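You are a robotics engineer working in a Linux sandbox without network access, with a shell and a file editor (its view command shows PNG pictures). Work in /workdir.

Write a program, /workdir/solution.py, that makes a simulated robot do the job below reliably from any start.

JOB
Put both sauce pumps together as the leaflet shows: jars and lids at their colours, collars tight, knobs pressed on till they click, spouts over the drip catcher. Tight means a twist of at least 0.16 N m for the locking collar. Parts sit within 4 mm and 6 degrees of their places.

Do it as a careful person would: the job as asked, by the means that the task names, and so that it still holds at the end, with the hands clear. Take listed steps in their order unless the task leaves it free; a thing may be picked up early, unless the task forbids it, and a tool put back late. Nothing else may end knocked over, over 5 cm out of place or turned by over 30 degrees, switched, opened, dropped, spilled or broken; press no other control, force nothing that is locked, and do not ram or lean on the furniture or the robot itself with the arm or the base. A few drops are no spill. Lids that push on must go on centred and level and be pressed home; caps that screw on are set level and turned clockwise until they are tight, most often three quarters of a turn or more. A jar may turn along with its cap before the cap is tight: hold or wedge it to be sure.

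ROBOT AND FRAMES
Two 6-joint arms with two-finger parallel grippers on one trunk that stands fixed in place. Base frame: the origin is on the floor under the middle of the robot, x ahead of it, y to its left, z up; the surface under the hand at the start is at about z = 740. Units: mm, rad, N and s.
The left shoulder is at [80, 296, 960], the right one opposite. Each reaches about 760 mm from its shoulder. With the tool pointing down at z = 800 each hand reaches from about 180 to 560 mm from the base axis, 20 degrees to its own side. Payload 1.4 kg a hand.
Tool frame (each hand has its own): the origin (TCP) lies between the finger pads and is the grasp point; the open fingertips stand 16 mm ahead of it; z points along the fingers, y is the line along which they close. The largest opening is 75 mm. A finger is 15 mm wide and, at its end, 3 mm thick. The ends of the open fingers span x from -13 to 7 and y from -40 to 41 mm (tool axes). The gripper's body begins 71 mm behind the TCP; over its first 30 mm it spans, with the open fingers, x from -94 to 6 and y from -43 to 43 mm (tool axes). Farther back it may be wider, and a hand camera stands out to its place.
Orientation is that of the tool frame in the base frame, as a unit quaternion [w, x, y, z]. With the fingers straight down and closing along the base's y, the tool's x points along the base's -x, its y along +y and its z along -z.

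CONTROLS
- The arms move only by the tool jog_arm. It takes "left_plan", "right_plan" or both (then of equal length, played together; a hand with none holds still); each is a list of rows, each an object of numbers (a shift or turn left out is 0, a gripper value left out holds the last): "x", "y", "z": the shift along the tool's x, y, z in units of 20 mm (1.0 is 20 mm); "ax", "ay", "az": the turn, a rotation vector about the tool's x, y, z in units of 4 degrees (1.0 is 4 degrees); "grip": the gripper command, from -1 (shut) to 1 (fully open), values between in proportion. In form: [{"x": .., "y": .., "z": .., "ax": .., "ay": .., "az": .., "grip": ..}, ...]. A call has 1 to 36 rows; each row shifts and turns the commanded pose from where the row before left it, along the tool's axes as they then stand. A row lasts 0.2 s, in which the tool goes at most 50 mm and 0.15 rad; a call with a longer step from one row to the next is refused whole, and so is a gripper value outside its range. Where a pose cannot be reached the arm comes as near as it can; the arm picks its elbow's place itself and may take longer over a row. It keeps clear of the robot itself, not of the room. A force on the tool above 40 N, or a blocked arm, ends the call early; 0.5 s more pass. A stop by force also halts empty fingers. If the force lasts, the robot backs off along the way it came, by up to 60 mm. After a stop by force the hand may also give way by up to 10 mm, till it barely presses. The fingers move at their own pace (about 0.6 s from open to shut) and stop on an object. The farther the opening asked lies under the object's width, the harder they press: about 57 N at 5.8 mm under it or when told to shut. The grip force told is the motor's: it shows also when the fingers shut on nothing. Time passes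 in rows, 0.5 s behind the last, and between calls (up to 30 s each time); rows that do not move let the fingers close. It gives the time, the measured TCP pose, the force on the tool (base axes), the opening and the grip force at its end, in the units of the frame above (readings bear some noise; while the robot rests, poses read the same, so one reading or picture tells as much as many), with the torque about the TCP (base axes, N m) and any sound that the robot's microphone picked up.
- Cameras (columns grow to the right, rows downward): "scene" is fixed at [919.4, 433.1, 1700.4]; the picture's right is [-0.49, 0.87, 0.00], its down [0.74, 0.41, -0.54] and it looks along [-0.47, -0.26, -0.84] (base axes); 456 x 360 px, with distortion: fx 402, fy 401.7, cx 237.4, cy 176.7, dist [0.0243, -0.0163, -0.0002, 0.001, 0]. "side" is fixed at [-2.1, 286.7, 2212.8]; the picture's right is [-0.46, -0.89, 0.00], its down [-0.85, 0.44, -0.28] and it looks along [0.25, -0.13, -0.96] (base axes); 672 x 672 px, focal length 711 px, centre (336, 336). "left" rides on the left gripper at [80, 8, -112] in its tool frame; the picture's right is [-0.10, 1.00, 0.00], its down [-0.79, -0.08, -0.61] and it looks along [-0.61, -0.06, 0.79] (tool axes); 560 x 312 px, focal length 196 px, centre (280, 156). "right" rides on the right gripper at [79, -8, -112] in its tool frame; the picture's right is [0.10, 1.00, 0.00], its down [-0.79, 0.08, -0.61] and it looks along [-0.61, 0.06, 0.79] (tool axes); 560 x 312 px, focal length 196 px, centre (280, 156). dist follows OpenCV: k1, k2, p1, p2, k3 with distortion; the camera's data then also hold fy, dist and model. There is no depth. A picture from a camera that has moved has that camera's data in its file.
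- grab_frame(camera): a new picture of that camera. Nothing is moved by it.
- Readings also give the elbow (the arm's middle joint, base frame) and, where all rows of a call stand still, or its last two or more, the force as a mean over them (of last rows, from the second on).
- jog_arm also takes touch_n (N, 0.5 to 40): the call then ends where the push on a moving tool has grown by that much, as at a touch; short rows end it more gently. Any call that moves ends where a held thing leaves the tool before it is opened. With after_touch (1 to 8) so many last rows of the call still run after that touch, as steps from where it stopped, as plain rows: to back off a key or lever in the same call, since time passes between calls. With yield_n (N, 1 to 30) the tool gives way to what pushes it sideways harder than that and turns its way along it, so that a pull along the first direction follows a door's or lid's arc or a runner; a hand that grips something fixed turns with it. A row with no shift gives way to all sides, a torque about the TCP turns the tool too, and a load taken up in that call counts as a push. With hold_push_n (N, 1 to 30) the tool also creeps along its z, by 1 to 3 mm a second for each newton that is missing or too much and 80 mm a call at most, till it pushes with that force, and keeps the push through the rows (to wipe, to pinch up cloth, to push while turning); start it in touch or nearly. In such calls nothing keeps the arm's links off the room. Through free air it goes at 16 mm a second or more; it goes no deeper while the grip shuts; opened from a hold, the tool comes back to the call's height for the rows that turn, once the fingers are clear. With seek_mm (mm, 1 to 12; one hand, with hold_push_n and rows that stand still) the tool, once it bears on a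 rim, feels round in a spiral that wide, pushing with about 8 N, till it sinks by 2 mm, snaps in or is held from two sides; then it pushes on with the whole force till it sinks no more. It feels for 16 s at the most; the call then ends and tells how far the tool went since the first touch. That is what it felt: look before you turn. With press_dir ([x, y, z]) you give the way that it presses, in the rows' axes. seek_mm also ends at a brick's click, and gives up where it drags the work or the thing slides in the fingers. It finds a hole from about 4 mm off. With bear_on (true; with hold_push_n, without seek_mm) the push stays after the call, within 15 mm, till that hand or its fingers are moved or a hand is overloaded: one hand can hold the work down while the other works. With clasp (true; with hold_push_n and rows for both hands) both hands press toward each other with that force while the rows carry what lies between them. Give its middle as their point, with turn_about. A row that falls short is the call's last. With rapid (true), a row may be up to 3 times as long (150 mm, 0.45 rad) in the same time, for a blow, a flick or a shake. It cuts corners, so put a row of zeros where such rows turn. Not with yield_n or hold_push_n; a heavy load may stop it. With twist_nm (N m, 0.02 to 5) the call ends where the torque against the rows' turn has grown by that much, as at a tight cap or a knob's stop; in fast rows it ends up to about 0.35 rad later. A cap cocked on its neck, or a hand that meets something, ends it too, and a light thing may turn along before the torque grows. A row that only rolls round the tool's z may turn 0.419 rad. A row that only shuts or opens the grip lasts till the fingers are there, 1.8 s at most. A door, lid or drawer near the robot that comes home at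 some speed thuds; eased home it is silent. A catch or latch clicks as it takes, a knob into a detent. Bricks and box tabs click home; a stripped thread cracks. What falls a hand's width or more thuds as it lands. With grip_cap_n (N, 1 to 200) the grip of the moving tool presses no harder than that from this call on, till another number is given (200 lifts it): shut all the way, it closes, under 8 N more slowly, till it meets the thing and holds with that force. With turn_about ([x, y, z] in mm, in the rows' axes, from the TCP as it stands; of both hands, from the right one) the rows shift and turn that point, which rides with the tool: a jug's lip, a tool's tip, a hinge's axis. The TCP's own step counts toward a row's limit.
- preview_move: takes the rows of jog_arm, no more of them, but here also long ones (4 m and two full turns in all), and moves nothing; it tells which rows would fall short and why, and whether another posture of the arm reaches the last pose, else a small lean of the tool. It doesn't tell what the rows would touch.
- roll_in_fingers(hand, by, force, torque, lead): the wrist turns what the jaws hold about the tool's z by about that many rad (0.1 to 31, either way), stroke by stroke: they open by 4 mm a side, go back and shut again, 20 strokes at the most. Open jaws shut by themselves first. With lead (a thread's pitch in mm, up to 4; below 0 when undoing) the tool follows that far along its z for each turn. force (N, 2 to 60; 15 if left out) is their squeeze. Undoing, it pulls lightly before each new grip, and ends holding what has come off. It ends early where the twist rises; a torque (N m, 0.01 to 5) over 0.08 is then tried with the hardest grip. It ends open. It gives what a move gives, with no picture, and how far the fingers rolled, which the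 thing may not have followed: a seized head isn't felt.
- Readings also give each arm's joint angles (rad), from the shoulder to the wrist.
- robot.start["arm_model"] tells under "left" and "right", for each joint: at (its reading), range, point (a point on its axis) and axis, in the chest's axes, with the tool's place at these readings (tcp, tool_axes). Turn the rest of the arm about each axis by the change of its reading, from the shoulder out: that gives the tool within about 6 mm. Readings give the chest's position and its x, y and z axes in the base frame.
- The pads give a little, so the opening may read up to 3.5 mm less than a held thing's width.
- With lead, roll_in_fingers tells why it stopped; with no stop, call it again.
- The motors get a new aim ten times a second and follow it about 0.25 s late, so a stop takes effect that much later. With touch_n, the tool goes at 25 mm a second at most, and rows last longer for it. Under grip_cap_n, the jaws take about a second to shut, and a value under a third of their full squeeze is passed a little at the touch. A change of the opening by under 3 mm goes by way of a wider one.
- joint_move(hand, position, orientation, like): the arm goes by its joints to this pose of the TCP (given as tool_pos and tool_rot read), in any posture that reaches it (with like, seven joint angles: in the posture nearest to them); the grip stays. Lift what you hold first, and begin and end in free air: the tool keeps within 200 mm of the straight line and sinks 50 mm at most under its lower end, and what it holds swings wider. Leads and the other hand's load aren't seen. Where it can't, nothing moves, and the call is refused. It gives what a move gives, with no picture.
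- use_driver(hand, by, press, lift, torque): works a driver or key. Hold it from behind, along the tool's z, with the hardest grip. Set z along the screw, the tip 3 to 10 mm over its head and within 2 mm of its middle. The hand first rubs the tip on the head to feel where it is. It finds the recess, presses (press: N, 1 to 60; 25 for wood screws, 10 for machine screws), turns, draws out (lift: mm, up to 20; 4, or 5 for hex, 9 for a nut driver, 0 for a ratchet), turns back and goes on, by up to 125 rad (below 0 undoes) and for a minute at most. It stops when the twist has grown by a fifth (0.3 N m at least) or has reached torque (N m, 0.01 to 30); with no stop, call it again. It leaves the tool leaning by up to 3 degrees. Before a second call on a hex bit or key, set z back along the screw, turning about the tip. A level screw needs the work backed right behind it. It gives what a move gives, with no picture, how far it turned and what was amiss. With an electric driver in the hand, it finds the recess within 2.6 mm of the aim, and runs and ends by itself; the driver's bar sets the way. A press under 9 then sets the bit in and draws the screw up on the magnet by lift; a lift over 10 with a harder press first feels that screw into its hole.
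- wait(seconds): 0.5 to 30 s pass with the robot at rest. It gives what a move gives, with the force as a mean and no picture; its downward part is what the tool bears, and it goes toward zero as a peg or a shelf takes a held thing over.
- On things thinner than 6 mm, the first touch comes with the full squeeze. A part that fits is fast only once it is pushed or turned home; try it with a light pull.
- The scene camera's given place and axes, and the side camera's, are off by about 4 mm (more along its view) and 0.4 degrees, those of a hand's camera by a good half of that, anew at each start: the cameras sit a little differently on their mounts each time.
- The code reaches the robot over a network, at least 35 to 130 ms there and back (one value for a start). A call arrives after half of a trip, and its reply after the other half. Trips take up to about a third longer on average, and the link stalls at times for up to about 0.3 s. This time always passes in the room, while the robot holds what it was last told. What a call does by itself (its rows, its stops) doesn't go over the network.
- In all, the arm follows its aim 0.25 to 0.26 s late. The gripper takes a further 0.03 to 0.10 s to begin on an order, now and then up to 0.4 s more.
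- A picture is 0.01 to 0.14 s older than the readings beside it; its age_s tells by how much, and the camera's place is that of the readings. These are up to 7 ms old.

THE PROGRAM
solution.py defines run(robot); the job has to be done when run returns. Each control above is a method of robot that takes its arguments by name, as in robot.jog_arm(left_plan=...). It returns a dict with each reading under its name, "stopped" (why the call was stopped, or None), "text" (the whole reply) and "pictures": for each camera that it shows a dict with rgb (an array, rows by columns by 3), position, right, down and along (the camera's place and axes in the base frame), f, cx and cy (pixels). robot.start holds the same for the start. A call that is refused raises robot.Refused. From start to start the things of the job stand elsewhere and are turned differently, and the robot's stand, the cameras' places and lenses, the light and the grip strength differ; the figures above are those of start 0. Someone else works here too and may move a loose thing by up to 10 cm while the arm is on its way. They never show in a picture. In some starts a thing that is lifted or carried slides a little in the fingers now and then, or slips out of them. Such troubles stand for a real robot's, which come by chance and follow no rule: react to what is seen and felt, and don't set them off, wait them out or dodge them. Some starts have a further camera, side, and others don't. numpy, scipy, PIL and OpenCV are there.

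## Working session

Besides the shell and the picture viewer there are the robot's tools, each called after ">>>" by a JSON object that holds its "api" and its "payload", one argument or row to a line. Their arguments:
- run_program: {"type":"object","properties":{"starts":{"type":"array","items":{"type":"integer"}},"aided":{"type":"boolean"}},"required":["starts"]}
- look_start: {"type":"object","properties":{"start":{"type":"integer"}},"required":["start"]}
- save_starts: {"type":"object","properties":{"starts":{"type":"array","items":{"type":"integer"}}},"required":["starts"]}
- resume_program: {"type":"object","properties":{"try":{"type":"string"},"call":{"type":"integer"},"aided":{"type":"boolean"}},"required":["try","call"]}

Start 0 reads:
time_s: 0.0
left_tool_pos: [318.4, 234.0, 974.3]
left_tool_rot: [0.002, 0.001, 1.0, 0.003]
left_contact_force: [-0.2, 0.0, -0.1]
left_torque: [-0.01, 0.0, -0.05]
left_grip_width: 75.0
left_grip_force: 0.0
left_joint angles: [0.218, 0.14, 0.0, 1.698, 1.3, 1.578, 0.216]
left_elbow: [114.9, 288.1, 1221.1]
right_tool_pos: [292.3, -421.0, 1022.5]
right_tool_rot: [0.002, 0.002, 1.0, -0.006]
right_contact_force: [-1.7, -0.6, 0.4]
right_torque: [0.0, 0.0, -0.04]
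right_grip_width: 75.0
right_grip_force: 0.0
right_joint angles: [-0.408, 0.117, 0.0, 1.531, 1.485, 1.58, -0.407]
right_elbow: [107.0, -319.9, 1222.1]
chest position: [0.1, 0.1, 960.1]
chest axes: [[1.0, -0.0002, 0.0], [0.0002, 1.0, 0.0], [0.0, 0.0, 1.0]]
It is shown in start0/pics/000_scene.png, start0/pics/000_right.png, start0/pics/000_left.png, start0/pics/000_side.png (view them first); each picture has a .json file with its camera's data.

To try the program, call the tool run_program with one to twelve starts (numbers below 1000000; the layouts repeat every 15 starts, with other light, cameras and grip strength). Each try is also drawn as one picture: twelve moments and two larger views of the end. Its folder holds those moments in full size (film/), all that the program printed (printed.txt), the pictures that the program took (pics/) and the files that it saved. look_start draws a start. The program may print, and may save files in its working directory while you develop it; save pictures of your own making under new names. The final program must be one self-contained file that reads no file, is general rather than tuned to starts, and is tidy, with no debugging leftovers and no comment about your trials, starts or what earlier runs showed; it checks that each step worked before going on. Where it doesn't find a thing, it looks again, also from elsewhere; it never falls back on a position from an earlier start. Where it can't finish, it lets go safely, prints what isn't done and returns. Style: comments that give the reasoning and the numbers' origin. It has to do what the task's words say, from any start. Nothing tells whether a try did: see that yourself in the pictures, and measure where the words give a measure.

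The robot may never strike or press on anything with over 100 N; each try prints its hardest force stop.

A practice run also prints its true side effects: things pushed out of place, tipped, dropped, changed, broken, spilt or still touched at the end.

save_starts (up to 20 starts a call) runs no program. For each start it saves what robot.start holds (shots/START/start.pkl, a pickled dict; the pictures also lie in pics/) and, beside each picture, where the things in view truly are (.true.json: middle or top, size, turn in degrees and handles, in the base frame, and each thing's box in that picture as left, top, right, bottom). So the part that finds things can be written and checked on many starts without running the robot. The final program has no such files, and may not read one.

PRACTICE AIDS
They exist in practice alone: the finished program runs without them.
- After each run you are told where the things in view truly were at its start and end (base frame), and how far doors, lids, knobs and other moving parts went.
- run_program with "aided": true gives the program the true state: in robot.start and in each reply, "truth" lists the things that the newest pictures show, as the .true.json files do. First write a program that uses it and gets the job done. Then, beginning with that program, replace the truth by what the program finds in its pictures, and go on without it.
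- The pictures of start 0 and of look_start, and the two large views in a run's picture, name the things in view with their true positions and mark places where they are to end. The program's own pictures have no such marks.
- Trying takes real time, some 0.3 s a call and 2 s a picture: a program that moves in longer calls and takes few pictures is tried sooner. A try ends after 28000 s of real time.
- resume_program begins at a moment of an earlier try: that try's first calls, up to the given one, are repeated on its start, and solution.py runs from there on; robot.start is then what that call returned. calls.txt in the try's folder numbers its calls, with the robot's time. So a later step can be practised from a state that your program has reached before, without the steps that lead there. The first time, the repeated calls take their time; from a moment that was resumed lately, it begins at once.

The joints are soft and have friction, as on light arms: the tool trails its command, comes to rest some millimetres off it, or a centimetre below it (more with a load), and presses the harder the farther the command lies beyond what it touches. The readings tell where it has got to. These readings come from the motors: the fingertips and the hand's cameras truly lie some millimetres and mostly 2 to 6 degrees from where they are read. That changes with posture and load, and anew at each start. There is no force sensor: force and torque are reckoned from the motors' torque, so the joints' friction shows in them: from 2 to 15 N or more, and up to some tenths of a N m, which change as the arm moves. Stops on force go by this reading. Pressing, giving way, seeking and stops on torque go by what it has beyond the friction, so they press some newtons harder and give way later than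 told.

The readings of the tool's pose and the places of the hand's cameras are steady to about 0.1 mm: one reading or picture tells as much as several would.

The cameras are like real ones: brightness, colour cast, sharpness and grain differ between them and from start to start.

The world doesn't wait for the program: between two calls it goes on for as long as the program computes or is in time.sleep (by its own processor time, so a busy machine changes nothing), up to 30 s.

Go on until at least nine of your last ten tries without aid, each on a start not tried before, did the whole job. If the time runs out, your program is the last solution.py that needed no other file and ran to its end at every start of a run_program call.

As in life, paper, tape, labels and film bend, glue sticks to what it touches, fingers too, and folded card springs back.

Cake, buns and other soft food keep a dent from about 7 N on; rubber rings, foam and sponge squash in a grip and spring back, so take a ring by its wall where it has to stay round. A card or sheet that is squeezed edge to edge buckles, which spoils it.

```bash
cd /workdir; ls -laR . | head -50; nproc; free -g; python3 -c "import numpy, scipy, cv2; print(numpy.__version__, scipy.__version__, cv2.__version__)"; for f in start0/pics/*.json; do echo $f; cat $f; echo; done
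```

```text
.:
total 16
drwxr-xr-x  4 agent agent 4096 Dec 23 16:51 .
drwxr-xr-x 22 root  root  4096 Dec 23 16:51 ..
drwxr-xr-x  2 agent agent 4096 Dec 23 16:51 pics
drwxr-xr-x  3 agent agent 4096 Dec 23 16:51 start0

./pics:
total 8
drwxr-xr-x 2 agent agent 4096 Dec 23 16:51 .
drwxr-xr-x 4 agent agent 4096 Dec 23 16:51 ..

./start0:
total 12
drwxr-xr-x 3 agent agent 4096 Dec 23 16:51 .
drwxr-xr-x 4 agent agent 4096 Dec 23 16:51 ..
drwxr-xr-x 2 agent agent 4096 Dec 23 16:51 pics

./start0/pics:
total 1604
drwxr-xr-x 2 agent agent   4096 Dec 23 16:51 .
drwxr-xr-x 3 agent agent   4096 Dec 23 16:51 ..
-rw-r--r-- 1 agent agent    197 Jan  1  1970 000_left.json
-rw-r--r-- 1 agent agent 293116 Jan  1  1970 000_left.png
-rw-r--r-- 1 agent agent    197 Jan  1  1970 000_right.json
-rw-r--r-- 1 agent agent 292772 Jan  1  1970 000_right.png
-rw-r--r-- 1 agent agent    273 Jan  1  1970 000_scene.json
-rw-r--r-- 1 agent agent 263952 Jan  1  1970 000_scene.png
-rw-r--r-- 1 agent agent    196 Jan  1  1970 000_side.json
-rw-r--r-- 1 agent agent 758062 Jan  1  1970 000_side.png
2
               total        used        free      shared  buff/cache   available
Mem:               3           0           3           0           0           3
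Swap:              0           0           0
2.3.5 1.16.1 4.12.0
start0/pics/000_left.json
{"position": [240.0, 241.1, 1086.3], "right": [0.0981, 0.9952, 0.0058], "down": [0.7837, -0.0808, 0.6158], "along": [0.6134, -0.0559, -0.7879], "f": 195.9, "cx": 280.0, "cy": 156.0, "age_s": 0.015}
start0/pics/000_right.json
{"position": [211.3, -427.6, 1134.1], "right": [-0.0958, 0.9954, -0.0125], "down": [0.7837, 0.0831, 0.6156], "along": [0.6137, 0.0492, -0.788], "f": 195.9, "cx": 280.0, "cy": 156.0, "age_s": 0.033}
start0/pics/000_scene.json
{"position": [919.4, 433.1, 1700.4], "right": [-0.4865, 0.8737, 0.0], "down": [0.7362, 0.4099, -0.5386], "along": [-0.4705, -0.262, -0.8426], "f": 402.0, "cx": 237.4, "cy": 176.7, "fy": 401.7, "dist": [0.0243, -0.0163, -0.0002, 0.001, 0], "model": "radial", "age_s": 0.092}
start0/pics/000_side.json
{"position": [-2.1, 286.7, 2212.8], "right": [-0.4551, -0.8905, 0.0], "down": [-0.8537, 0.4363, -0.2844], "along": [0.2533, -0.1294, -0.9587], "f": 711.2, "cx": 336.0, "cy": 336.0, "age_s": 0.093}
```

View /workdir/start0/pics/000_scene.png

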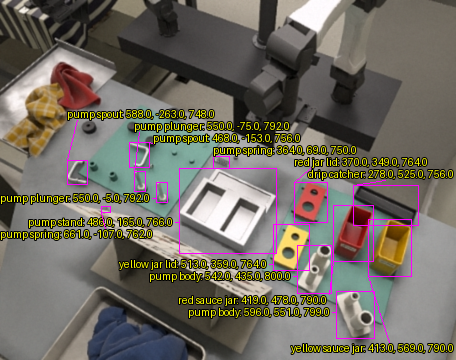

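View /workdir/start0/pics/000_side.png

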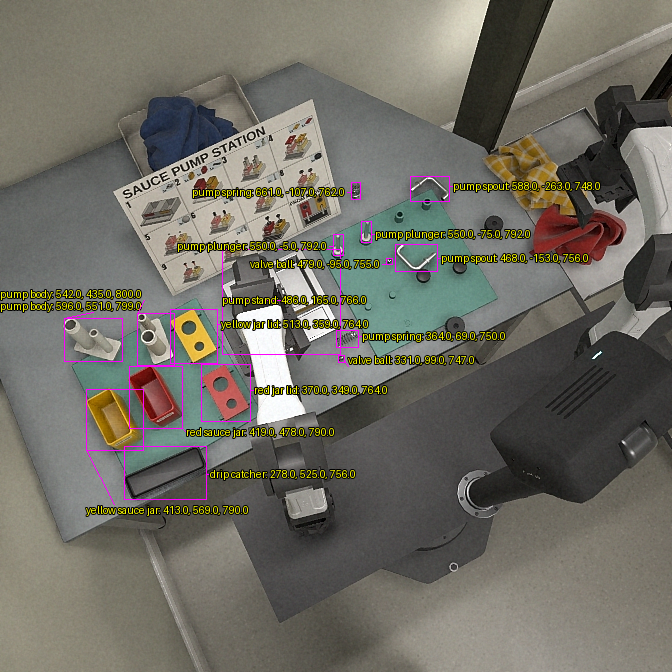

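View /workdir/start0/pics/000_left.png

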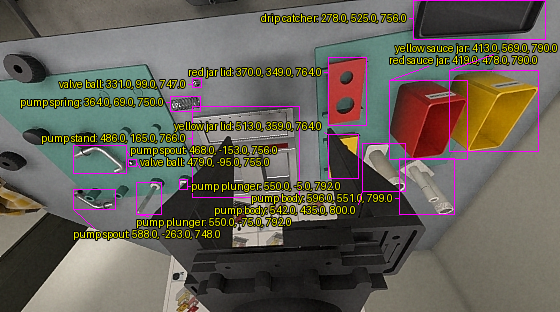

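View /workdir/start0/pics/000_right.png

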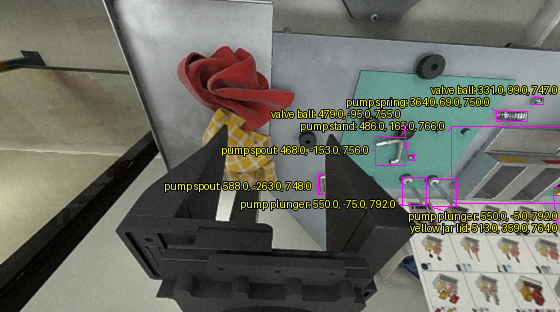

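>>> {"api": "save_starts", "payload": {
  "starts": [0,1,2,3,4,5,6,7,8,9,10,11,12,13,14]
}}

```text
shots/0: start.pkl, pics/000_scene.true.json, pics/000_right.true.json, pics/000_left.true.json, pics/000_side.true.json
shots/1: start.pkl, pics/000_scene.true.json, pics/000_right.true.json, pics/000_left.true.json, pics/000_side.true.json
shots/2: start.pkl, pics/000_scene.true.json, pics/000_right.true.json, pics/000_left.true.json, pics/000_side.true.json
shots/3: start.pkl, pics/000_scene.true.json, pics/000_right.true.json, pics/000_left.true.json, pics/000_side.true.json
shots/4: start.pkl, pics/000_scene.true.json, pics/000_right.true.json, pics/000_left.true.json, pics/000_side.true.json
shots/5: start.pkl, pics/000_scene.true.json, pics/000_right.true.json, pics/000_left.true.json, pics/000_side.true.json
shots/6: start.pkl, pics/000_scene.true.json, pics/000_right.true.json, pics/000_left.true.json, pics/000_side.true.json
shots/7: start.pkl, pics/000_scene.true.json, pics/000_right.true.json, pics/000_left.true.json, pics/000_side.true.json
shots/8: start.pkl, pics/000_scene.true.json, pics/000_right.true.json, pics/000_left.true.json, pics/000_side.true.json
shots/9: start.pkl, pics/000_scene.true.json, pics/000_right.true.json, pics/000_left.true.json, pics/000_side.true.json
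shots/10: start.pkl, pics/000_scene.true.json, pics/000_right.true.json, pics/000_left.true.json, pics/000_side.true.json
shots/11: start.pkl, pics/000_scene.true.json, pics/000_right.true.json, pics/000_left.true.json, pics/000_side.true.json
shots/12: start.pkl, pics/000_scene.true.json, pics/000_right.true.json, pics/000_left.true.json, pics/000_side.true.json
shots/13: start.pkl, pics/000_scene.true.json, pics/000_right.true.json, pics/000_left.true.json, pics/000_side.true.json
shots/14: start.pkl, pics/000_scene.true.json, pics/000_right.true.json, pics/000_left.true.json, pics/000_side.true.json
```

```bash
cd /workdir; ls -R shots/0; cat shots/0/pics/000_side.true.json; echo; python3 -c "
import pickle
d=pickle.load(open('shots/0/start.pkl','rb'))
for k,v in d.items():
    if k=='pictures':
        for c,p in v.items(): print(c,{a:(b.shape if a=='rgb' else b) for a,b in p.items()})
    else: print(k,':',v)
"
```

```text
shots/0:
pics
start.pkl

shots/0/pics:
000_left.json
000_left.png
000_left.true.json
000_right.json
000_right.png
000_right.true.json
000_scene.json
000_scene.png
000_scene.true.json
000_side.json
000_side.png
000_side.true.json
{"time_s": 0.0, "things": [{"name": "pump stand", "centre": [486.0, 165.0, 766.0], "size": [190.0, 187.0, 52.0], "yaw": -90.0, "tilt": 0, "foot_top_z": [740.0, 792.0], "box": [222, 249, 340, 354]}, {"name": "drip catcher", "centre": [278.0, 525.0, 756.0], "size": [160.0, 50.0, 18.0], "yaw": 87.0, "tilt": 12, "foot_top_z": [740.0, 772.0], "box": [124, 446, 206, 499]}, {"name": "red sauce jar", "centre": [419.0, 478.0, 790.0], "size": [54.0, 104.0, 85.0], "yaw": -86.0, "tilt": 0, "foot_top_z": [748.0, 833.0], "box": [129, 366, 182, 428]}, {"name": "pump body", "centre": [596.0, 551.0, 799.0], "size": [46.0, 96.0, 104.0], "yaw":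 -44.0, "tilt": 8, "foot_top_z": [740.0, 857.0], "box": [64, 318, 122, 361]}, {"name": "red jar lid", "centre": [370.0, 349.0, 764.0], "size": [56.0, 106.0, 9.0], "yaw": -86.0, "tilt": 0, "foot_top_z": [760.0, 769.0], "box": [201, 364, 250, 421]}, {"name": "valve ball", "centre": [479.0, -95.0, 755.0], "size": [14.0, 14.0, 14.0], "yaw": 65.0, "tilt": 0, "foot_top_z": [748.0, 762.0], "box": [386, 258, 392, 264]}, {"name": "pump spring", "centre": [364.0, 69.0, 750.0], "size": [21.0, 21.0, 45.0], "yaw": -178.0, "tilt": 90, "foot_top_z": [737.0, 763.0], "box": [336, 330, 358, 347]}, {"name": "pump plunger", "centre": [550.0, -5.0, 792.0], "size": [21.0, 21.0, 89.0], "yaw": -90.0, "tilt": 0, "foot_top_z": [748.0, 837.0], "box": [333, 234, 343, 255]}, {"name": "pump spout", "centre": [468.0, -153.0, 756.0], "size": [18.0, 80.0, 68.0], "yaw": -76.0, "tilt": 95, "foot_top_z": [744.0, 769.0], "box": [395, 244, 437, 271]}, {"name": "yellow sauce jar", "centre": [413.0, 569.0, 790.0], "size": [54.0, 104.0, 85.0], "yaw": -86.0, "tilt": 0, "foot_top_z": [748.0, 833.0], "box": [86, 389, 143, 450]}, {"name": "pump body", "centre": [542.0, 435.0, 800.0], "size": [46.0, 96.0, 104.0], "yaw": 87.0, "tilt": 0, "foot_top_z": [748.0, 852.0], "box": [137, 313, 174, 365]}, {"name": "yellow jar lid", "centre": [513.0, 359.0, 764.0], "size": [56.0, 106.0, 9.0], "yaw": -86.0, "tilt": 0, "foot_top_z": [760.0, 769.0], "box": [170, 309, 217, 363]}, {"name": "valve ball", "centre": [331.0, 99.0, 747.0], "size": [14.0, 14.0, 14.0], "yaw": -24.0, "tilt": 0, "foot_top_z": [740.0, 754.0], "box": [338, 355, 344, 362]}, {"name": "pump spring", "centre": [661.0, -107.0, 762.0], "size": [21.0, 21.0, 45.0], "yaw": -80.0, "tilt": 0, "foot_top_z": [740.0, 785.0], "box": [351, 182, 360, 199]}, {"name": "pump plunger",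 "centre": [550.0, -75.0, 792.0], "size": [21.0, 21.0, 89.0], "yaw": -90.0, "tilt": 0, "foot_top_z": [748.0, 837.0], "box": [361, 221, 371, 242]}, {"name": "pump spout", "centre": [588.0, -263.0, 748.0], "size": [18.0, 80.0, 68.0], "yaw": 105.0, "tilt": 95, "foot_top_z": [736.0, 761.0], "box": [410, 176, 449, 201]}]}
stopped : None
text : time_s: 0.0
left_tool_pos: [318.4, 234.0, 974.3]
left_tool_rot: [0.002, 0.001, 1.0, 0.003]
left_contact_force: [-0.2, 0.0, -0.1]
left_torque: [-0.01, 0.0, -0.05]
left_grip_width: 75.0
left_grip_force: 0.0
left_joint angles: [0.218, 0.14, 0.0, 1.698, 1.3, 1.578, 0.216]
left_elbow: [114.9, 288.1, 1221.1]
right_tool_pos: [292.3, -421.0, 1022.5]
right_tool_rot: [0.002, 0.002, 1.0, -0.006]
right_contact_force: [-1.7, -0.6, 0.4]
right_torque: [0.0, 0.0, -0.04]
right_grip_width: 75.0
right_grip_force: 0.0
right_joint angles: [-0.408, 0.117, 0.0, 1.531, 1.485, 1.58, -0.407]
right_elbow: [107.0, -319.9, 1222.1]
chest position: [0.1, 0.1, 960.1]
chest axes: [[1.0, -0.0002, 0.0], [0.0002, 1.0, 0.0], [0.0, 0.0, 1.0]]
time_s : 0.0
left_tool_pos : [318.4, 234.0, 974.3]
left_tool_rot : [0.002, 0.001, 1.0, 0.003]
left_contact_force : [-0.2, 0.0, -0.1]
left_torque : [-0.01, 0.0, -0.05]
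left_grip_width : 75.0
left_grip_force : 0.0
left_joint angles : [0.218, 0.14, 0.0, 1.698, 1.3, 1.578, 0.216]
left_elbow : [114.9, 288.1, 1221.1]
right_tool_pos : [292.3, -421.0, 1022.5]
right_tool_rot : [0.002, 0.002, 1.0, -0.006]
right_contact_force : [-1.7, -0.6, 0.4]
right_torque : [0.0, 0.0, -0.04]
right_grip_width : 75.0
right_grip_force : 0.0
right_joint angles : [-0.408, 0.117, 0.0, 1.531, 1.485, 1.58, -0.407]
right_elbow : [107.0, -319.9, 1222.1]
chest position : [0.1, 0.1, 960.1]
chest axes : [[1.0, -0.0002, 0.0], [0.0002, 1.0, 0.0], [0.0, 0.0, 1.0]]
scene {'position': array([ 919.4,  433.1, 1700.4]), 'right': array([-0.4865,  0.8737,  0.    ]), 'down': array([ 0.7362,  0.4099, -0.5386]), 'along': array([-0.4705, -0.262 , -0.8426]), 'f': 402.0, 'cx': 237.4, 'cy': 176.7, 'fy': 401.7, 'dist': array([ 0.0243, -0.0163, -0.0002,  0.001 ,  0.    ]), 'model': 'radial', 'age_s': 0.092, 'rgb': (360, 456, 3)}
right {'position': array([ 211.3, -427.6, 1134.1]), 'right': array([-0.0958,  0.9954, -0.0125]), 'down': array([0.7837, 0.0831, 0.6156]), 'along': array([ 0.6137,  0.0492, -0.788 ]), 'f': 195.9, 'cx': 280.0, 'cy': 156.0, 'age_s': 0.033, 'rgb': (312, 560, 3)}
left {'position': array([ 240. ,  241.1, 1086.3]), 'right': array([0.0981, 0.9952, 0.0058]), 'down': array([ 0.7837, -0.0808,  0.6158]), 'along': array([ 0.6134, -0.0559, -0.7879]), 'f': 195.9, 'cx': 280.0, 'cy': 156.0, 'age_s': 0.015, 'rgb': (312, 560, 3)}
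side {'position': array([-2.1000e+00,  2.8670e+02,  2.2128e+03]), 'right': array([-0.4551, -0.8905,  0.    ]), 'down': array([-0.8537,  0.4363, -0.2844]), 'along': array([ 0.2533, -0.1294, -0.9587]), 'f': 711.2, 'cx': 336.0, 'cy': 336.0, 'age_s': 0.093, 'rgb': (672, 672, 3)}
arm_model : {'left': {'at': [0.21852, 0.13963, 0.0, 1.69803, 1.30079, 1.57708, 0.2166], 'range': [[-2.58309, 3.01942], [-1.53589, 2.05949], [0.0, 0.0], [0.03491, 3.05433], [-1.53589, 1.53589], [0.03491, 3.10669], [-2.05949, 2.05949]], 'point': [[60.0, 300.0, -40.9], [79.5, 295.6, 0.0], [79.5, 295.6, 0.0], [115.4, 287.7, 261.4], [361.6, 233.0, 254.7], [400.3, 224.4, 180.8], [361.9, 233.2, 145.4]], 'axis': [[0.0, 0.0, -1.0], [0.2168, 0.9762, 0.0], [0.0, 0.0, 0.0], [0.2168, 0.9762, 0.0], [0.2168, 0.9762, 0.0], [0.9762, -0.2168, 0.003], [-0.0043, -0.0055, 1.0]], 'slides': [False, False, False, False, False, False, False], 'tcp': [318.5, 234.0, 14.2], 'tool_axes': [[-1.0, 0.002, -0.0043], [0.002, 1.0, 0.0055], [0.0043, 0.0055, -1.0]]}, 'right': {'at': [-0.40858, 0.11711, 0.0, 1.53118, 1.4844, 1.5797, -0.40596], 'range': [[-2.58309, 3.01942], [-1.53589, 2.05949], [0.0, 0.0], [0.03491, 3.05433], [-1.53589, 1.53589], [0.03491, 3.10669], [-2.05949, 2.05949]], 'point': [[60.0, -300.0, -40.9], [78.4, -307.9, 0.0], [78.4, -307.9, 0.0], [106.7, -320.2, 262.2], [335.1, -419.1, 303.0], [371.9, -435.1, 229.4], [335.8, -419.8, 193.7]], 'axis': [[0.0, 0.0, 1.0], [0.3973, 0.9177, 0.0], [0.0, 0.0, 0.0], [0.3973, 0.9177, 0.0], [0.3973, 0.9177, 0.0], [-0.9176, 0.3973, -0.0088], [0.0046, -0.0117, -0.9999]], 'slides': [False, False, False, False, False, False, False], 'tcp': [292.4, -421.2, 62.5], 'tool_axes': [[-1.0, 0.0027, -0.0046], [0.0028, 0.9999, -0.0117], [0.0046, -0.0117, -0.9999]]}}
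```

View /workdir/shots/0/pics/000_side.png

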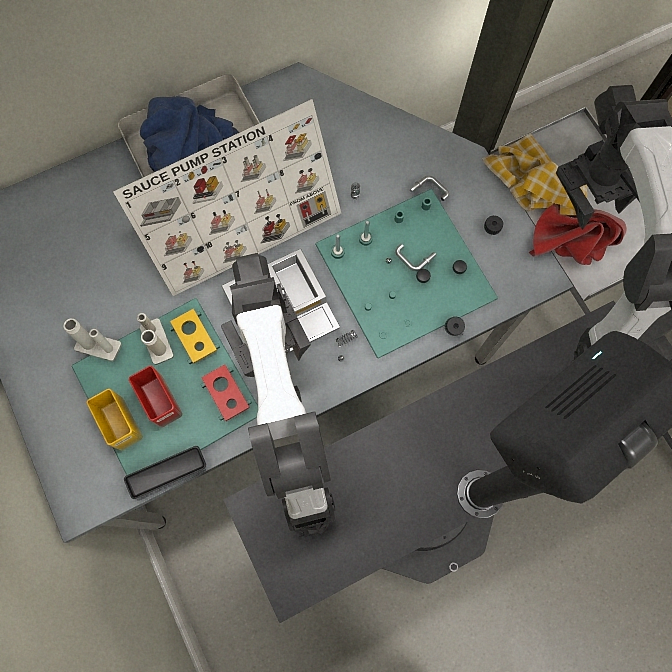

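```bash
cd /workdir; mkdir -p tools view; python3 -c "
import json,glob
for s in range(15):
    T={}
    print('== start',s)
    for c in ['side','scene','left','right']:
        d=json.load(open(f'shots/{s}/pics/000_{c}.true.json'))
        for t in d['things']:
            T[(t['name'],tuple(t['centre']))]=t
    for k in sorted(T):
        t=T[k]
        if s<3 or True: print('  ',t['name'],[int(x) for x in t['centre']],t['size'] if s==0 else '',int(t['yaw']),t['tilt'],[int(x) for x in t['foot_top_z']],{a:b for a,b in t.items() if a not in ['name','centre','size','yaw','tilt','foot_top_z','box']} or '')
" > view/truth.txt; wc view/truth.txt; head -70 view/truth.txt; python3 -c "
from PIL import Image
import os
for cam in ['side','scene']:
  ims=[Image.open(f'shots/{s}/pics/000_{cam}.png') for s in range(15) if os.path.exists(f'shots/{s}/pics/000_{cam}.png')]
  print(cam,[i.size for i in ims])
"
```

```text
  255  2313 12618 view/truth.txt
== start 0
   drip catcher [278, 525, 756] [160.0, 50.0, 18.0] 87 12 [740, 772] 
   pump body [542, 435, 800] [46.0, 96.0, 104.0] 87 0 [748, 852] 
   pump body [596, 551, 799] [46.0, 96.0, 104.0] -44 8 [740, 857] 
   pump plunger [550, -75, 792] [21.0, 21.0, 89.0] -90 0 [748, 837] 
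   pump plunger [550, -5, 792] [21.0, 21.0, 89.0] -90 0 [748, 837] 
   pump spout [468, -153, 756] [18.0, 80.0, 68.0] -76 95 [744, 769] 
   pump spout [588, -263, 748] [18.0, 80.0, 68.0] 105 95 [736, 761] 
   pump spring [364, 69, 750] [21.0, 21.0, 45.0] -178 90 [737, 763] 
   pump spring [661, -107, 762] [21.0, 21.0, 45.0] -80 0 [740, 785] 
   pump stand [486, 165, 766] [190.0, 187.0, 52.0] -90 0 [740, 792] 
   red jar lid [370, 349, 764] [56.0, 106.0, 9.0] -86 0 [760, 769] 
   red sauce jar [419, 478, 790] [54.0, 104.0, 85.0] -86 0 [748, 833] 
   valve ball [331, 99, 747] [14.0, 14.0, 14.0] -24 0 [740, 754] 
   valve ball [479, -95, 755] [14.0, 14.0, 14.0] 65 0 [748, 762] 
   yellow jar lid [513, 359, 764] [56.0, 106.0, 9.0] -86 0 [760, 769] 
   yellow sauce jar [413, 569, 790] [54.0, 104.0, 85.0] -86 0 [748, 833] 
== start 1
   drip catcher [377, 505, 757]  -90 0 [748, 766] 
   pump body [620, 633, 797]  38 6 [740, 854] 
   pump body [671, 499, 796]  -4 15 [739, 852] 
   pump plunger [600, -75, 792]  -90 0 [748, 837] 
   pump plunger [600, -5, 792]  -90 0 [748, 837] 
   pump spout [566, -183, 756]  14 95 [744, 769] 
   pump spout [616, -327, 748]  175 95 [736, 761] 
   pump spring [360, 152, 762]  -72 0 [740, 785] 
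   pump spring [495, -90, 770]  102 0 [748, 793] 
   pump stand [558, 174, 766]  -89 0 [740, 792] 
   red jar lid [420, 345, 764]  -90 0 [760, 769] 
   red sauce jar [489, 528, 790]  -19 0 [748, 833] 
   valve ball [365, 114, 747]  -93 0 [740, 754] 
   valve ball [467, -23, 755]  -2 0 [748, 762] 
   yellow jar lid [563, 345, 764]  -90 0 [760, 769] 
   yellow sauce jar [485, 676, 782]  142 0 [740, 825] 
== start 2
   drip catcher [277, 505, 757]  -90 0 [748, 766] 
   pump body [490, 655, 792]  -79 0 [740, 844] 
   pump body [609, 470, 792]  -20 0 [740, 844] 
   pump plunger [500, -75, 792]  -90 0 [748, 837] 
   pump plunger [500, -5, 792]  -90 0 [748, 837] 
   pump spout [580, -342, 748]  50 95 [736, 761] 
   pump spout [661, -211, 748]  -14 95 [736, 761] 
   pump spring [245, 73, 750]  -7 90 [737, 763] 
   pump spring [302, 62, 750]  -176 90 [737, 763] 
   pump stand [432, 181, 766]  -87 0 [740, 792] 
   red jar lid [320, 345, 764]  -90 0 [760, 769] 
   red sauce jar [365, 505, 790]  -162 0 [748, 833] 
   valve ball [280, 85, 747]  26 29 [736, 758] 
   valve ball [326, -313, 747]  97 0 [740, 754] 
   yellow jar lid [463, 345, 764]  -90 0 [760, 769] 
   yellow sauce jar [334, 685, 782]  -6 0 [740, 825] 
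== start 3
   drip catcher [336, 548, 757]  91 0 [748, 766] 
   pump body [611, 434, 798]  124 8 [740, 857] 
   pump body [676, 631, 792]  41 0 [740, 844] 
   pump plunger [550, -125, 792]  -90 0 [748, 837] 
   pump plunger [550, -55, 792]  -90 0 [748, 837] 
   pump spout [498, -176, 756]  -173 95 [744, 769] 
   pump spout [583, -277, 752]  122 88 [735, 768] 
   pump spring [314, 147, 762]  -35 0 [740, 785] 
   pump spring [349, 199, 762]  138 0 [740, 785] 
   pump stand [488, 107, 766]  -97 0 [740, 792] 
   red jar lid [370, 295, 764]  -90 0 [760, 769] 
   red sauce jar [427, 420, 790]  -90 0 [748, 833] 
   valve ball [280, 23, 747]  148 0 [740, 754] 
   valve ball [505, -38, 755]  101 0 [748, 762] 
   yellow jar lid [513, 295, 764]  -90 0 [760, 769] 
   yellow sauce jar [485, 603, 782]  -107 0 [740, 825] 
== start 4
   drip catcher [377, 405, 757]  -90 0 [748, 766] 
side [(672, 672), (672, 672), (672, 672), (672, 672), (672, 672), (672, 672), (672, 672), (672, 672), (672, 672), (672, 672), (672, 672), (672, 672), (672, 672), (672, 672), (672, 672)]
scene [(456, 360), (456, 360), (456, 360), (456, 360), (456, 360), (456, 360), (456, 360), (456, 360), (456, 360), (456, 360), (456, 360), (456, 360), (456, 360), (456, 360), (456, 360)]
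```

```bash
cd /workdir; sed -n 69,260p view/truth.txt; python3 -c "
import pickle
for s in range(15):
    d=pickle.load(open(f'shots/{s}/start.pkl','rb'))
    print(s,[k for k in d if isinstance(d[k],dict) and 'rgb' in d[k]], d['scene']['position'], d['scene']['f'], d['side']['position'] if 'side' in d else None, d['left_tool_pos'], d['right_tool_pos'], d['left']['f'], d['right']['f'],d['chest position'])
"
```

```text
== start 4
   drip catcher [377, 405, 757]  -90 0 [748, 766] 
   pump body [634, 367, 800]  -172 0 [748, 852] 
   pump body [704, 566, 792]  158 0 [740, 844] 
   pump plunger [600, -175, 792]  -90 0 [748, 837] 
   pump plunger [600, -105, 792]  -90 0 [748, 837] 
   pump spout [577, -265, 782]  -90 4 [746, 819] 
   pump spout [643, -308, 752]  158 96 [734, 770] 
   pump spring [313, -245, 762]  88 0 [740, 785] 
   pump spring [505, -157, 770]  -100 0 [748, 793] 
   pump stand [521, 51, 766]  -175 0 [740, 792] 
   red jar lid [420, 245, 764]  -90 0 [760, 769] 
   red sauce jar [477, 333, 790]  104 0 [748, 833] 
   valve ball [356, -212, 755]  100 0 [748, 762] 
   valve ball [504, -297, 755]  -96 0 [748, 762] 
   yellow jar lid [563, 245, 764]  -90 0 [760, 769] 
   yellow sauce jar [521, 507, 790]  123 9 [740, 840] 
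== start 5
   drip catcher [368, 414, 757]  -93 0 [748, 766] 
   locking collar [339, -258, 756]  160 20 [738, 774] 
   pump body [651, 392, 798]  -95 8 [740, 857] 
   pump body [658, 495, 798]  -46 8 [740, 856] 
   pump plunger [600, -175, 792]  -90 0 [748, 837] 
   pump plunger [600, -105, 792]  -90 0 [748, 837] 
   pump spout [537, -340, 756]  -65 95 [744, 769] 
   pump spout [605, -230, 756]  -125 95 [744, 769] 
   pump spring [417, -99, 770]  -36 0 [748, 793] 
   pump spring [564, -255, 770]  -175 0 [748, 793] 
   pump stand [501, 75, 766]  -94 0 [740, 792] 
   red jar lid [404, 252, 764]  -93 0 [760, 769] 
   red sauce jar [466, 374, 790]  -93 0 [748, 833] 
   valve ball [547, -49, 747]  -112 130 [737, 757] 
   yellow jar lid [547, 246, 764]  -93 0 [760, 769] 
   yellow sauce jar [509, 520, 789]  -22 7 [740, 838] 
== start 6
   drip catcher [261, 534, 757]  -95 0 [748, 766] 
   pump body [486, 604, 800]  -23 0 [748, 852] 
   pump body [497, 485, 800]  167 0 [748, 852] 
   pump plunger [500, -75, 792]  -90 0 [748, 837] 
   pump plunger [500, -5, 792]  -90 0 [748, 837] 
   pump spout [406, -314, 748]  -55 95 [736, 761] 
   pump spout [561, -181, 752]  -167 84 [731, 772] 
   pump spring [212, -165, 762]  -80 0 [740, 785] 
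   pump spring [451, -105, 770]  59 0 [748, 793] 
   pump stand [402, 169, 766]  -90 0 [740, 792] 
   red jar lid [291, 371, 764]  -95 0 [760, 769] 
   red sauce jar [358, 491, 790]  -95 0 [748, 833] 
   valve ball [426, -11, 755]  -84 0 [748, 762] 
   valve ball [491, -247, 755]  -66 0 [748, 762] 
   yellow jar lid [434, 360, 764]  -95 0 [760, 769] 
   yellow sauce jar [365, 583, 790]  -95 0 [748, 833] 
== start 7
   drip catcher [256, 412, 757]  -103 0 [748, 766] 
   pump body [506, 412, 800]  -170 0 [748, 852] 
   pump body [596, 355, 792]  -152 0 [740, 844] 
   pump plunger [500, -175, 792]  -90 0 [748, 837] 
   pump plunger [500, -105, 792]  -90 0 [748, 837] 
   pump spout [557, -296, 756]  -69 94 [744, 768] 
   pump spout [616, -403, 748]  -115 95 [736, 761] 
   pump spring [230, -296, 762]  163 0 [740, 785] 
   pump spring [268, -410, 750]  -4 90 [737, 763] 
   pump stand [437, 67, 766]  -93 0 [740, 792] 
   red jar lid [321, 260, 764]  -93 0 [760, 769] 
   red sauce jar [384, 382, 790]  -93 0 [748, 833] 
   valve ball [486, -415, 747]  -9 0 [740, 754] 
   valve ball [502, -63, 747]  16 0 [740, 754] 
   yellow jar lid [464, 253, 764]  -93 0 [760, 769] 
   yellow sauce jar [423, 547, 782]  95 0 [740, 825] 
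== start 8
   drip catcher [262, 465, 757]  -82 0 [748, 766] 
   pump body [560, 553, 797]  -114 5 [740, 853] 
   pump body [633, 441, 792]  70 0 [740, 844] 
   pump plunger [500, -125, 792]  -90 0 [748, 837] 
   pump plunger [500, -55, 792]  -90 0 [748, 837] 
   pump spout [510, -242, 756]  90 95 [744, 769] 
   pump spout [525, -334, 752]  97 87 [734, 769] 
   pump spring [210, -60, 762]  -169 0 [740, 785] 
   pump spring [350, -259, 770]  -105 0 [748, 793] 
   pump stand [387, 100, 766]  -89 0 [740, 792] 
   red jar lid [326, 312, 764]  -82 0 [760, 769] 
   red sauce jar [366, 443, 790]  -82 0 [748, 833] 
   valve ball [300, -167, 755]  -2 0 [748, 762] 
   valve ball [543, -136, 755]  -8 0 [748, 762] 
   yellow jar lid [467, 331, 764]  -82 0 [760, 769] 
   yellow sauce jar [344, 593, 788]  43 6 [740, 837] 
== start 9
   drip catcher [313, 415, 757]  97 0 [748, 766] 
   pump body [562, 472, 800]  167 0 [748, 852] 
   pump body [701, 387, 792]  -169 0 [740, 844] 
   pump plunger [550, -175, 792]  -90 0 [748, 837] 
   pump plunger [550, -105, 792]  -90 0 [748, 837] 
   pump spout [471, -360, 752]  170 84 [737, 766] 
   pump spout [519, -240, 756]  -116 95 [744, 769] 
   pump spring [552, -58, 762]  155 0 [740, 785] 
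   pump spring [579, 122, 762]  27 0 [740, 785] 
   pump stand [383, 66, 766]  -87 0 [740, 792] 
   red jar lid [363, 282, 764]  -86 0 [760, 769] 
   red sauce jar [405, 383, 790]  -175 0 [748, 833] 
   valve ball [527, 3, 747]  -145 0 [740, 754] 
   valve ball [678, -222, 747]  -173 0 [740, 754] 
   yellow jar lid [506, 292, 764]  -86 0 [760, 769] 
   yellow sauce jar [382, 586, 787]  10 5 [740, 834] 
== start 10
   drip catcher [298, 396, 757]  -94 0 [748, 766] 
   pump body [539, 370, 800]  -90 0 [748, 852] 
   pump body [662, 373, 792]  -134 0 [740, 844] 
   pump plunger [555, -172, 792]  -90 0 [748, 837] 
   pump plunger [555, -102, 792]  -90 0 [748, 837] 
   pump spout [472, -463, 748]  -7 95 [736, 761] 
   pump spout [504, -276, 756]  -72 95 [744, 769] 
   pump spring [358, 117, 762]  -3 0 [740, 785] 
   pump spring [419, -147, 770]  -91 0 [748, 793] 
   pump stand [497, 76, 766]  -90 0 [740, 792] 
   red jar lid [370, 245, 764]  -90 0 [760, 769] 
   red sauce jar [400, 371, 790]  94 0 [748, 833] 
   valve ball [337, -259, 755]  154 0 [748, 762] 
   valve ball [523, -219, 755]  -137 0 [748, 762] 
   yellow jar lid [513, 245, 764]  -90 0 [760, 769] 
   yellow sauce jar [534, 554, 782]  -103 0 [740, 825] 
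== start 11
   drip catcher [333, 556, 757]  -91 0 [748, 766] 
   pump body [545, 517, 800]  -91 0 [748, 852] 
   pump body [578, 619, 800]  -25 0 [748, 852] 
   pump plunger [563, -18, 792]  -91 0 [748, 837] 
   pump plunger [565, 52, 792]  -91 0 [748, 837] 
   pump spout [532, -217, 752]  70 92 [735, 768] 
   pump spout [580, -115, 756]  -54 95 [744, 769] 
   pump spring [370, 313, 762]  -53 0 [740, 785] 
   pump spring [481, -152, 770]  -12 0 [748, 793] 
   pump stand [505, 223, 766]  -93 0 [740, 792] 
   red jar lid [374, 395, 764]  -91 0 [760, 769] 
   red sauce jar [433, 519, 790]  -91 0 [748, 833] 
   valve ball [267, 220, 747]  157 0 [740, 754] 
   valve ball [428, -32, 755]  -124 0 [748, 762] 
   yellow jar lid [517, 393, 764]  -91 0 [760, 769] 
   yellow sauce jar [445, 656, 790]  -1 9 [740, 840] 
== start 12
   drip catcher [373, 466, 757]  -92 0 [748, 766] 
   pump body [615, 445, 800]  172 0 [748, 852] 
   pump body [761, 433, 792]  165 0 [740, 844] 
   pump plunger [599, -119, 792]  -90 0 [748, 837] 
   pump plunger [599, -49, 792]  -90 0 [748, 837] 
   pump spout [541, -281, 756]  -15 95 [744, 769] 
   pump spout [638, -410, 748]  -15 95 [736, 761] 
   pump spring [398, 90, 762]  -165 0 [740, 785] 
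   pump spring [420, -283, 770]  -43 0 [748, 793] 
   pump stand [544, 114, 766]  -101 0 [740, 792] 
   red jar lid [410, 304, 764]  -92 0 [760, 769] 
   red sauce jar [503, 407, 790]  10 0 [748, 833] 
   valve ball [424, -60, 755]  -119 0 [748, 762] 
   valve ball [616, -175, 755]  -100 0 [748, 762] 
   yellow jar lid [553, 299, 764]  -92 0 [760, 769] 
   yellow sauce jar [498, 532, 790]  -49 0 [748, 833] 
== start 13
   drip catcher [183, 488, 755]  87 12 [740, 769] 
   pump body [484, 437, 800]  152 0 [748, 852] 
   pump body [606, 552, 792]  152 0 [740, 844] 
   pump plunger [450, -125, 792]  -90 0 [748, 837] 
   pump plunger [450, -55, 792]  -90 0 [748, 837] 
   pump spout [483, -320, 750]  121 98 [736, 764] 
   pump spout [505, -190, 754]  164 97 [733, 774] 
   pump spring [220, -382, 762]  52 0 [740, 785] 
   pump spring [498, 159, 762]  -12 0 [740, 785] 
   pump stand [296, 118, 766]  -18 0 [740, 792] 
   red jar lid [270, 295, 764]  -90 0 [760, 769] 
   red sauce jar [327, 420, 790]  -90 0 [748, 833] 
   valve ball [174, -32, 747]  -65 0 [740, 754] 
   valve ball [266, -60, 755]  -174 0 [748, 762] 
   yellow jar lid [413, 295, 764]  -90 0 [760, 769] 
   yellow sauce jar [288, 636, 782]  -71 0 [740, 825] 
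== start 14
   drip catcher [258, 501, 757]  -92 0 [748, 766] 
   pump body [496, 558, 800]  -178 0 [748, 852] 
   pump body [504, 448, 800]  -101 0 [748, 852] 
   pump plunger [500, -125, 792]  -90 0 [748, 837] 
   pump plunger [500, -55, 792]  -90 0 [748, 837] 
   pump spout [438, -174, 756]  -116 95 [744, 769] 
   pump spout [609, -323, 748]  43 95 [736, 761] 
   pump spring [257, -115, 770]  116 0 [748, 793] 
   pump spring [348, 8, 750]  -179 90 [735, 765] 
   pump stand [459, 123, 766]  -84 0 [740, 792] 
   red jar lid [296, 340, 764]  -92 0 [760, 769] 
   red sauce jar [388, 441, 790]  -1 0 [748, 833] 
   valve ball [231, 261, 747]  -51 0 [740, 754] 
   valve ball [447, -301, 755]  63 0 [748, 762] 
   yellow jar lid [439, 335, 764]  -92 0 [760, 769] 
   yellow sauce jar [360, 555, 790]  -92 0 [748, 833] Traceback (most recent call last):
  File "<string>", line 5, in <module>
    print(s,[k for k in d if isinstance(d[k],dict) and 'rgb' in d[k]], d['scene']['position'], d['scene']['f'], d['side']['position'] if 'side' in d else None, d['left_tool_pos'], d['right_tool_pos'], d['left']['f'], d['right']['f'],d['chest position'])
                                                                       ~^^^^^^^^^
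KeyError: 'scene'
```

```bash
cd /workdir; python3 -c "
from PIL import Image
W=Image.new('RGB',(672*3,672*2))
for i,s in enumerate([1,2,3,4,5,6]):
    W.paste(Image.open(f'shots/{s}/pics/000_side.png'),((i%3)*672,(i//3)*672))
W.save('view/sides.png')
W=Image.new('RGB',(456*4,360*4))
for i,s in enumerate(range(15)):
    W.paste(Image.open(f'shots/{s}/pics/000_scene.png'),((i%4)*456,(i//4)*360))
W.save('view/scenes.png')
"
```

```text
(no output)
```

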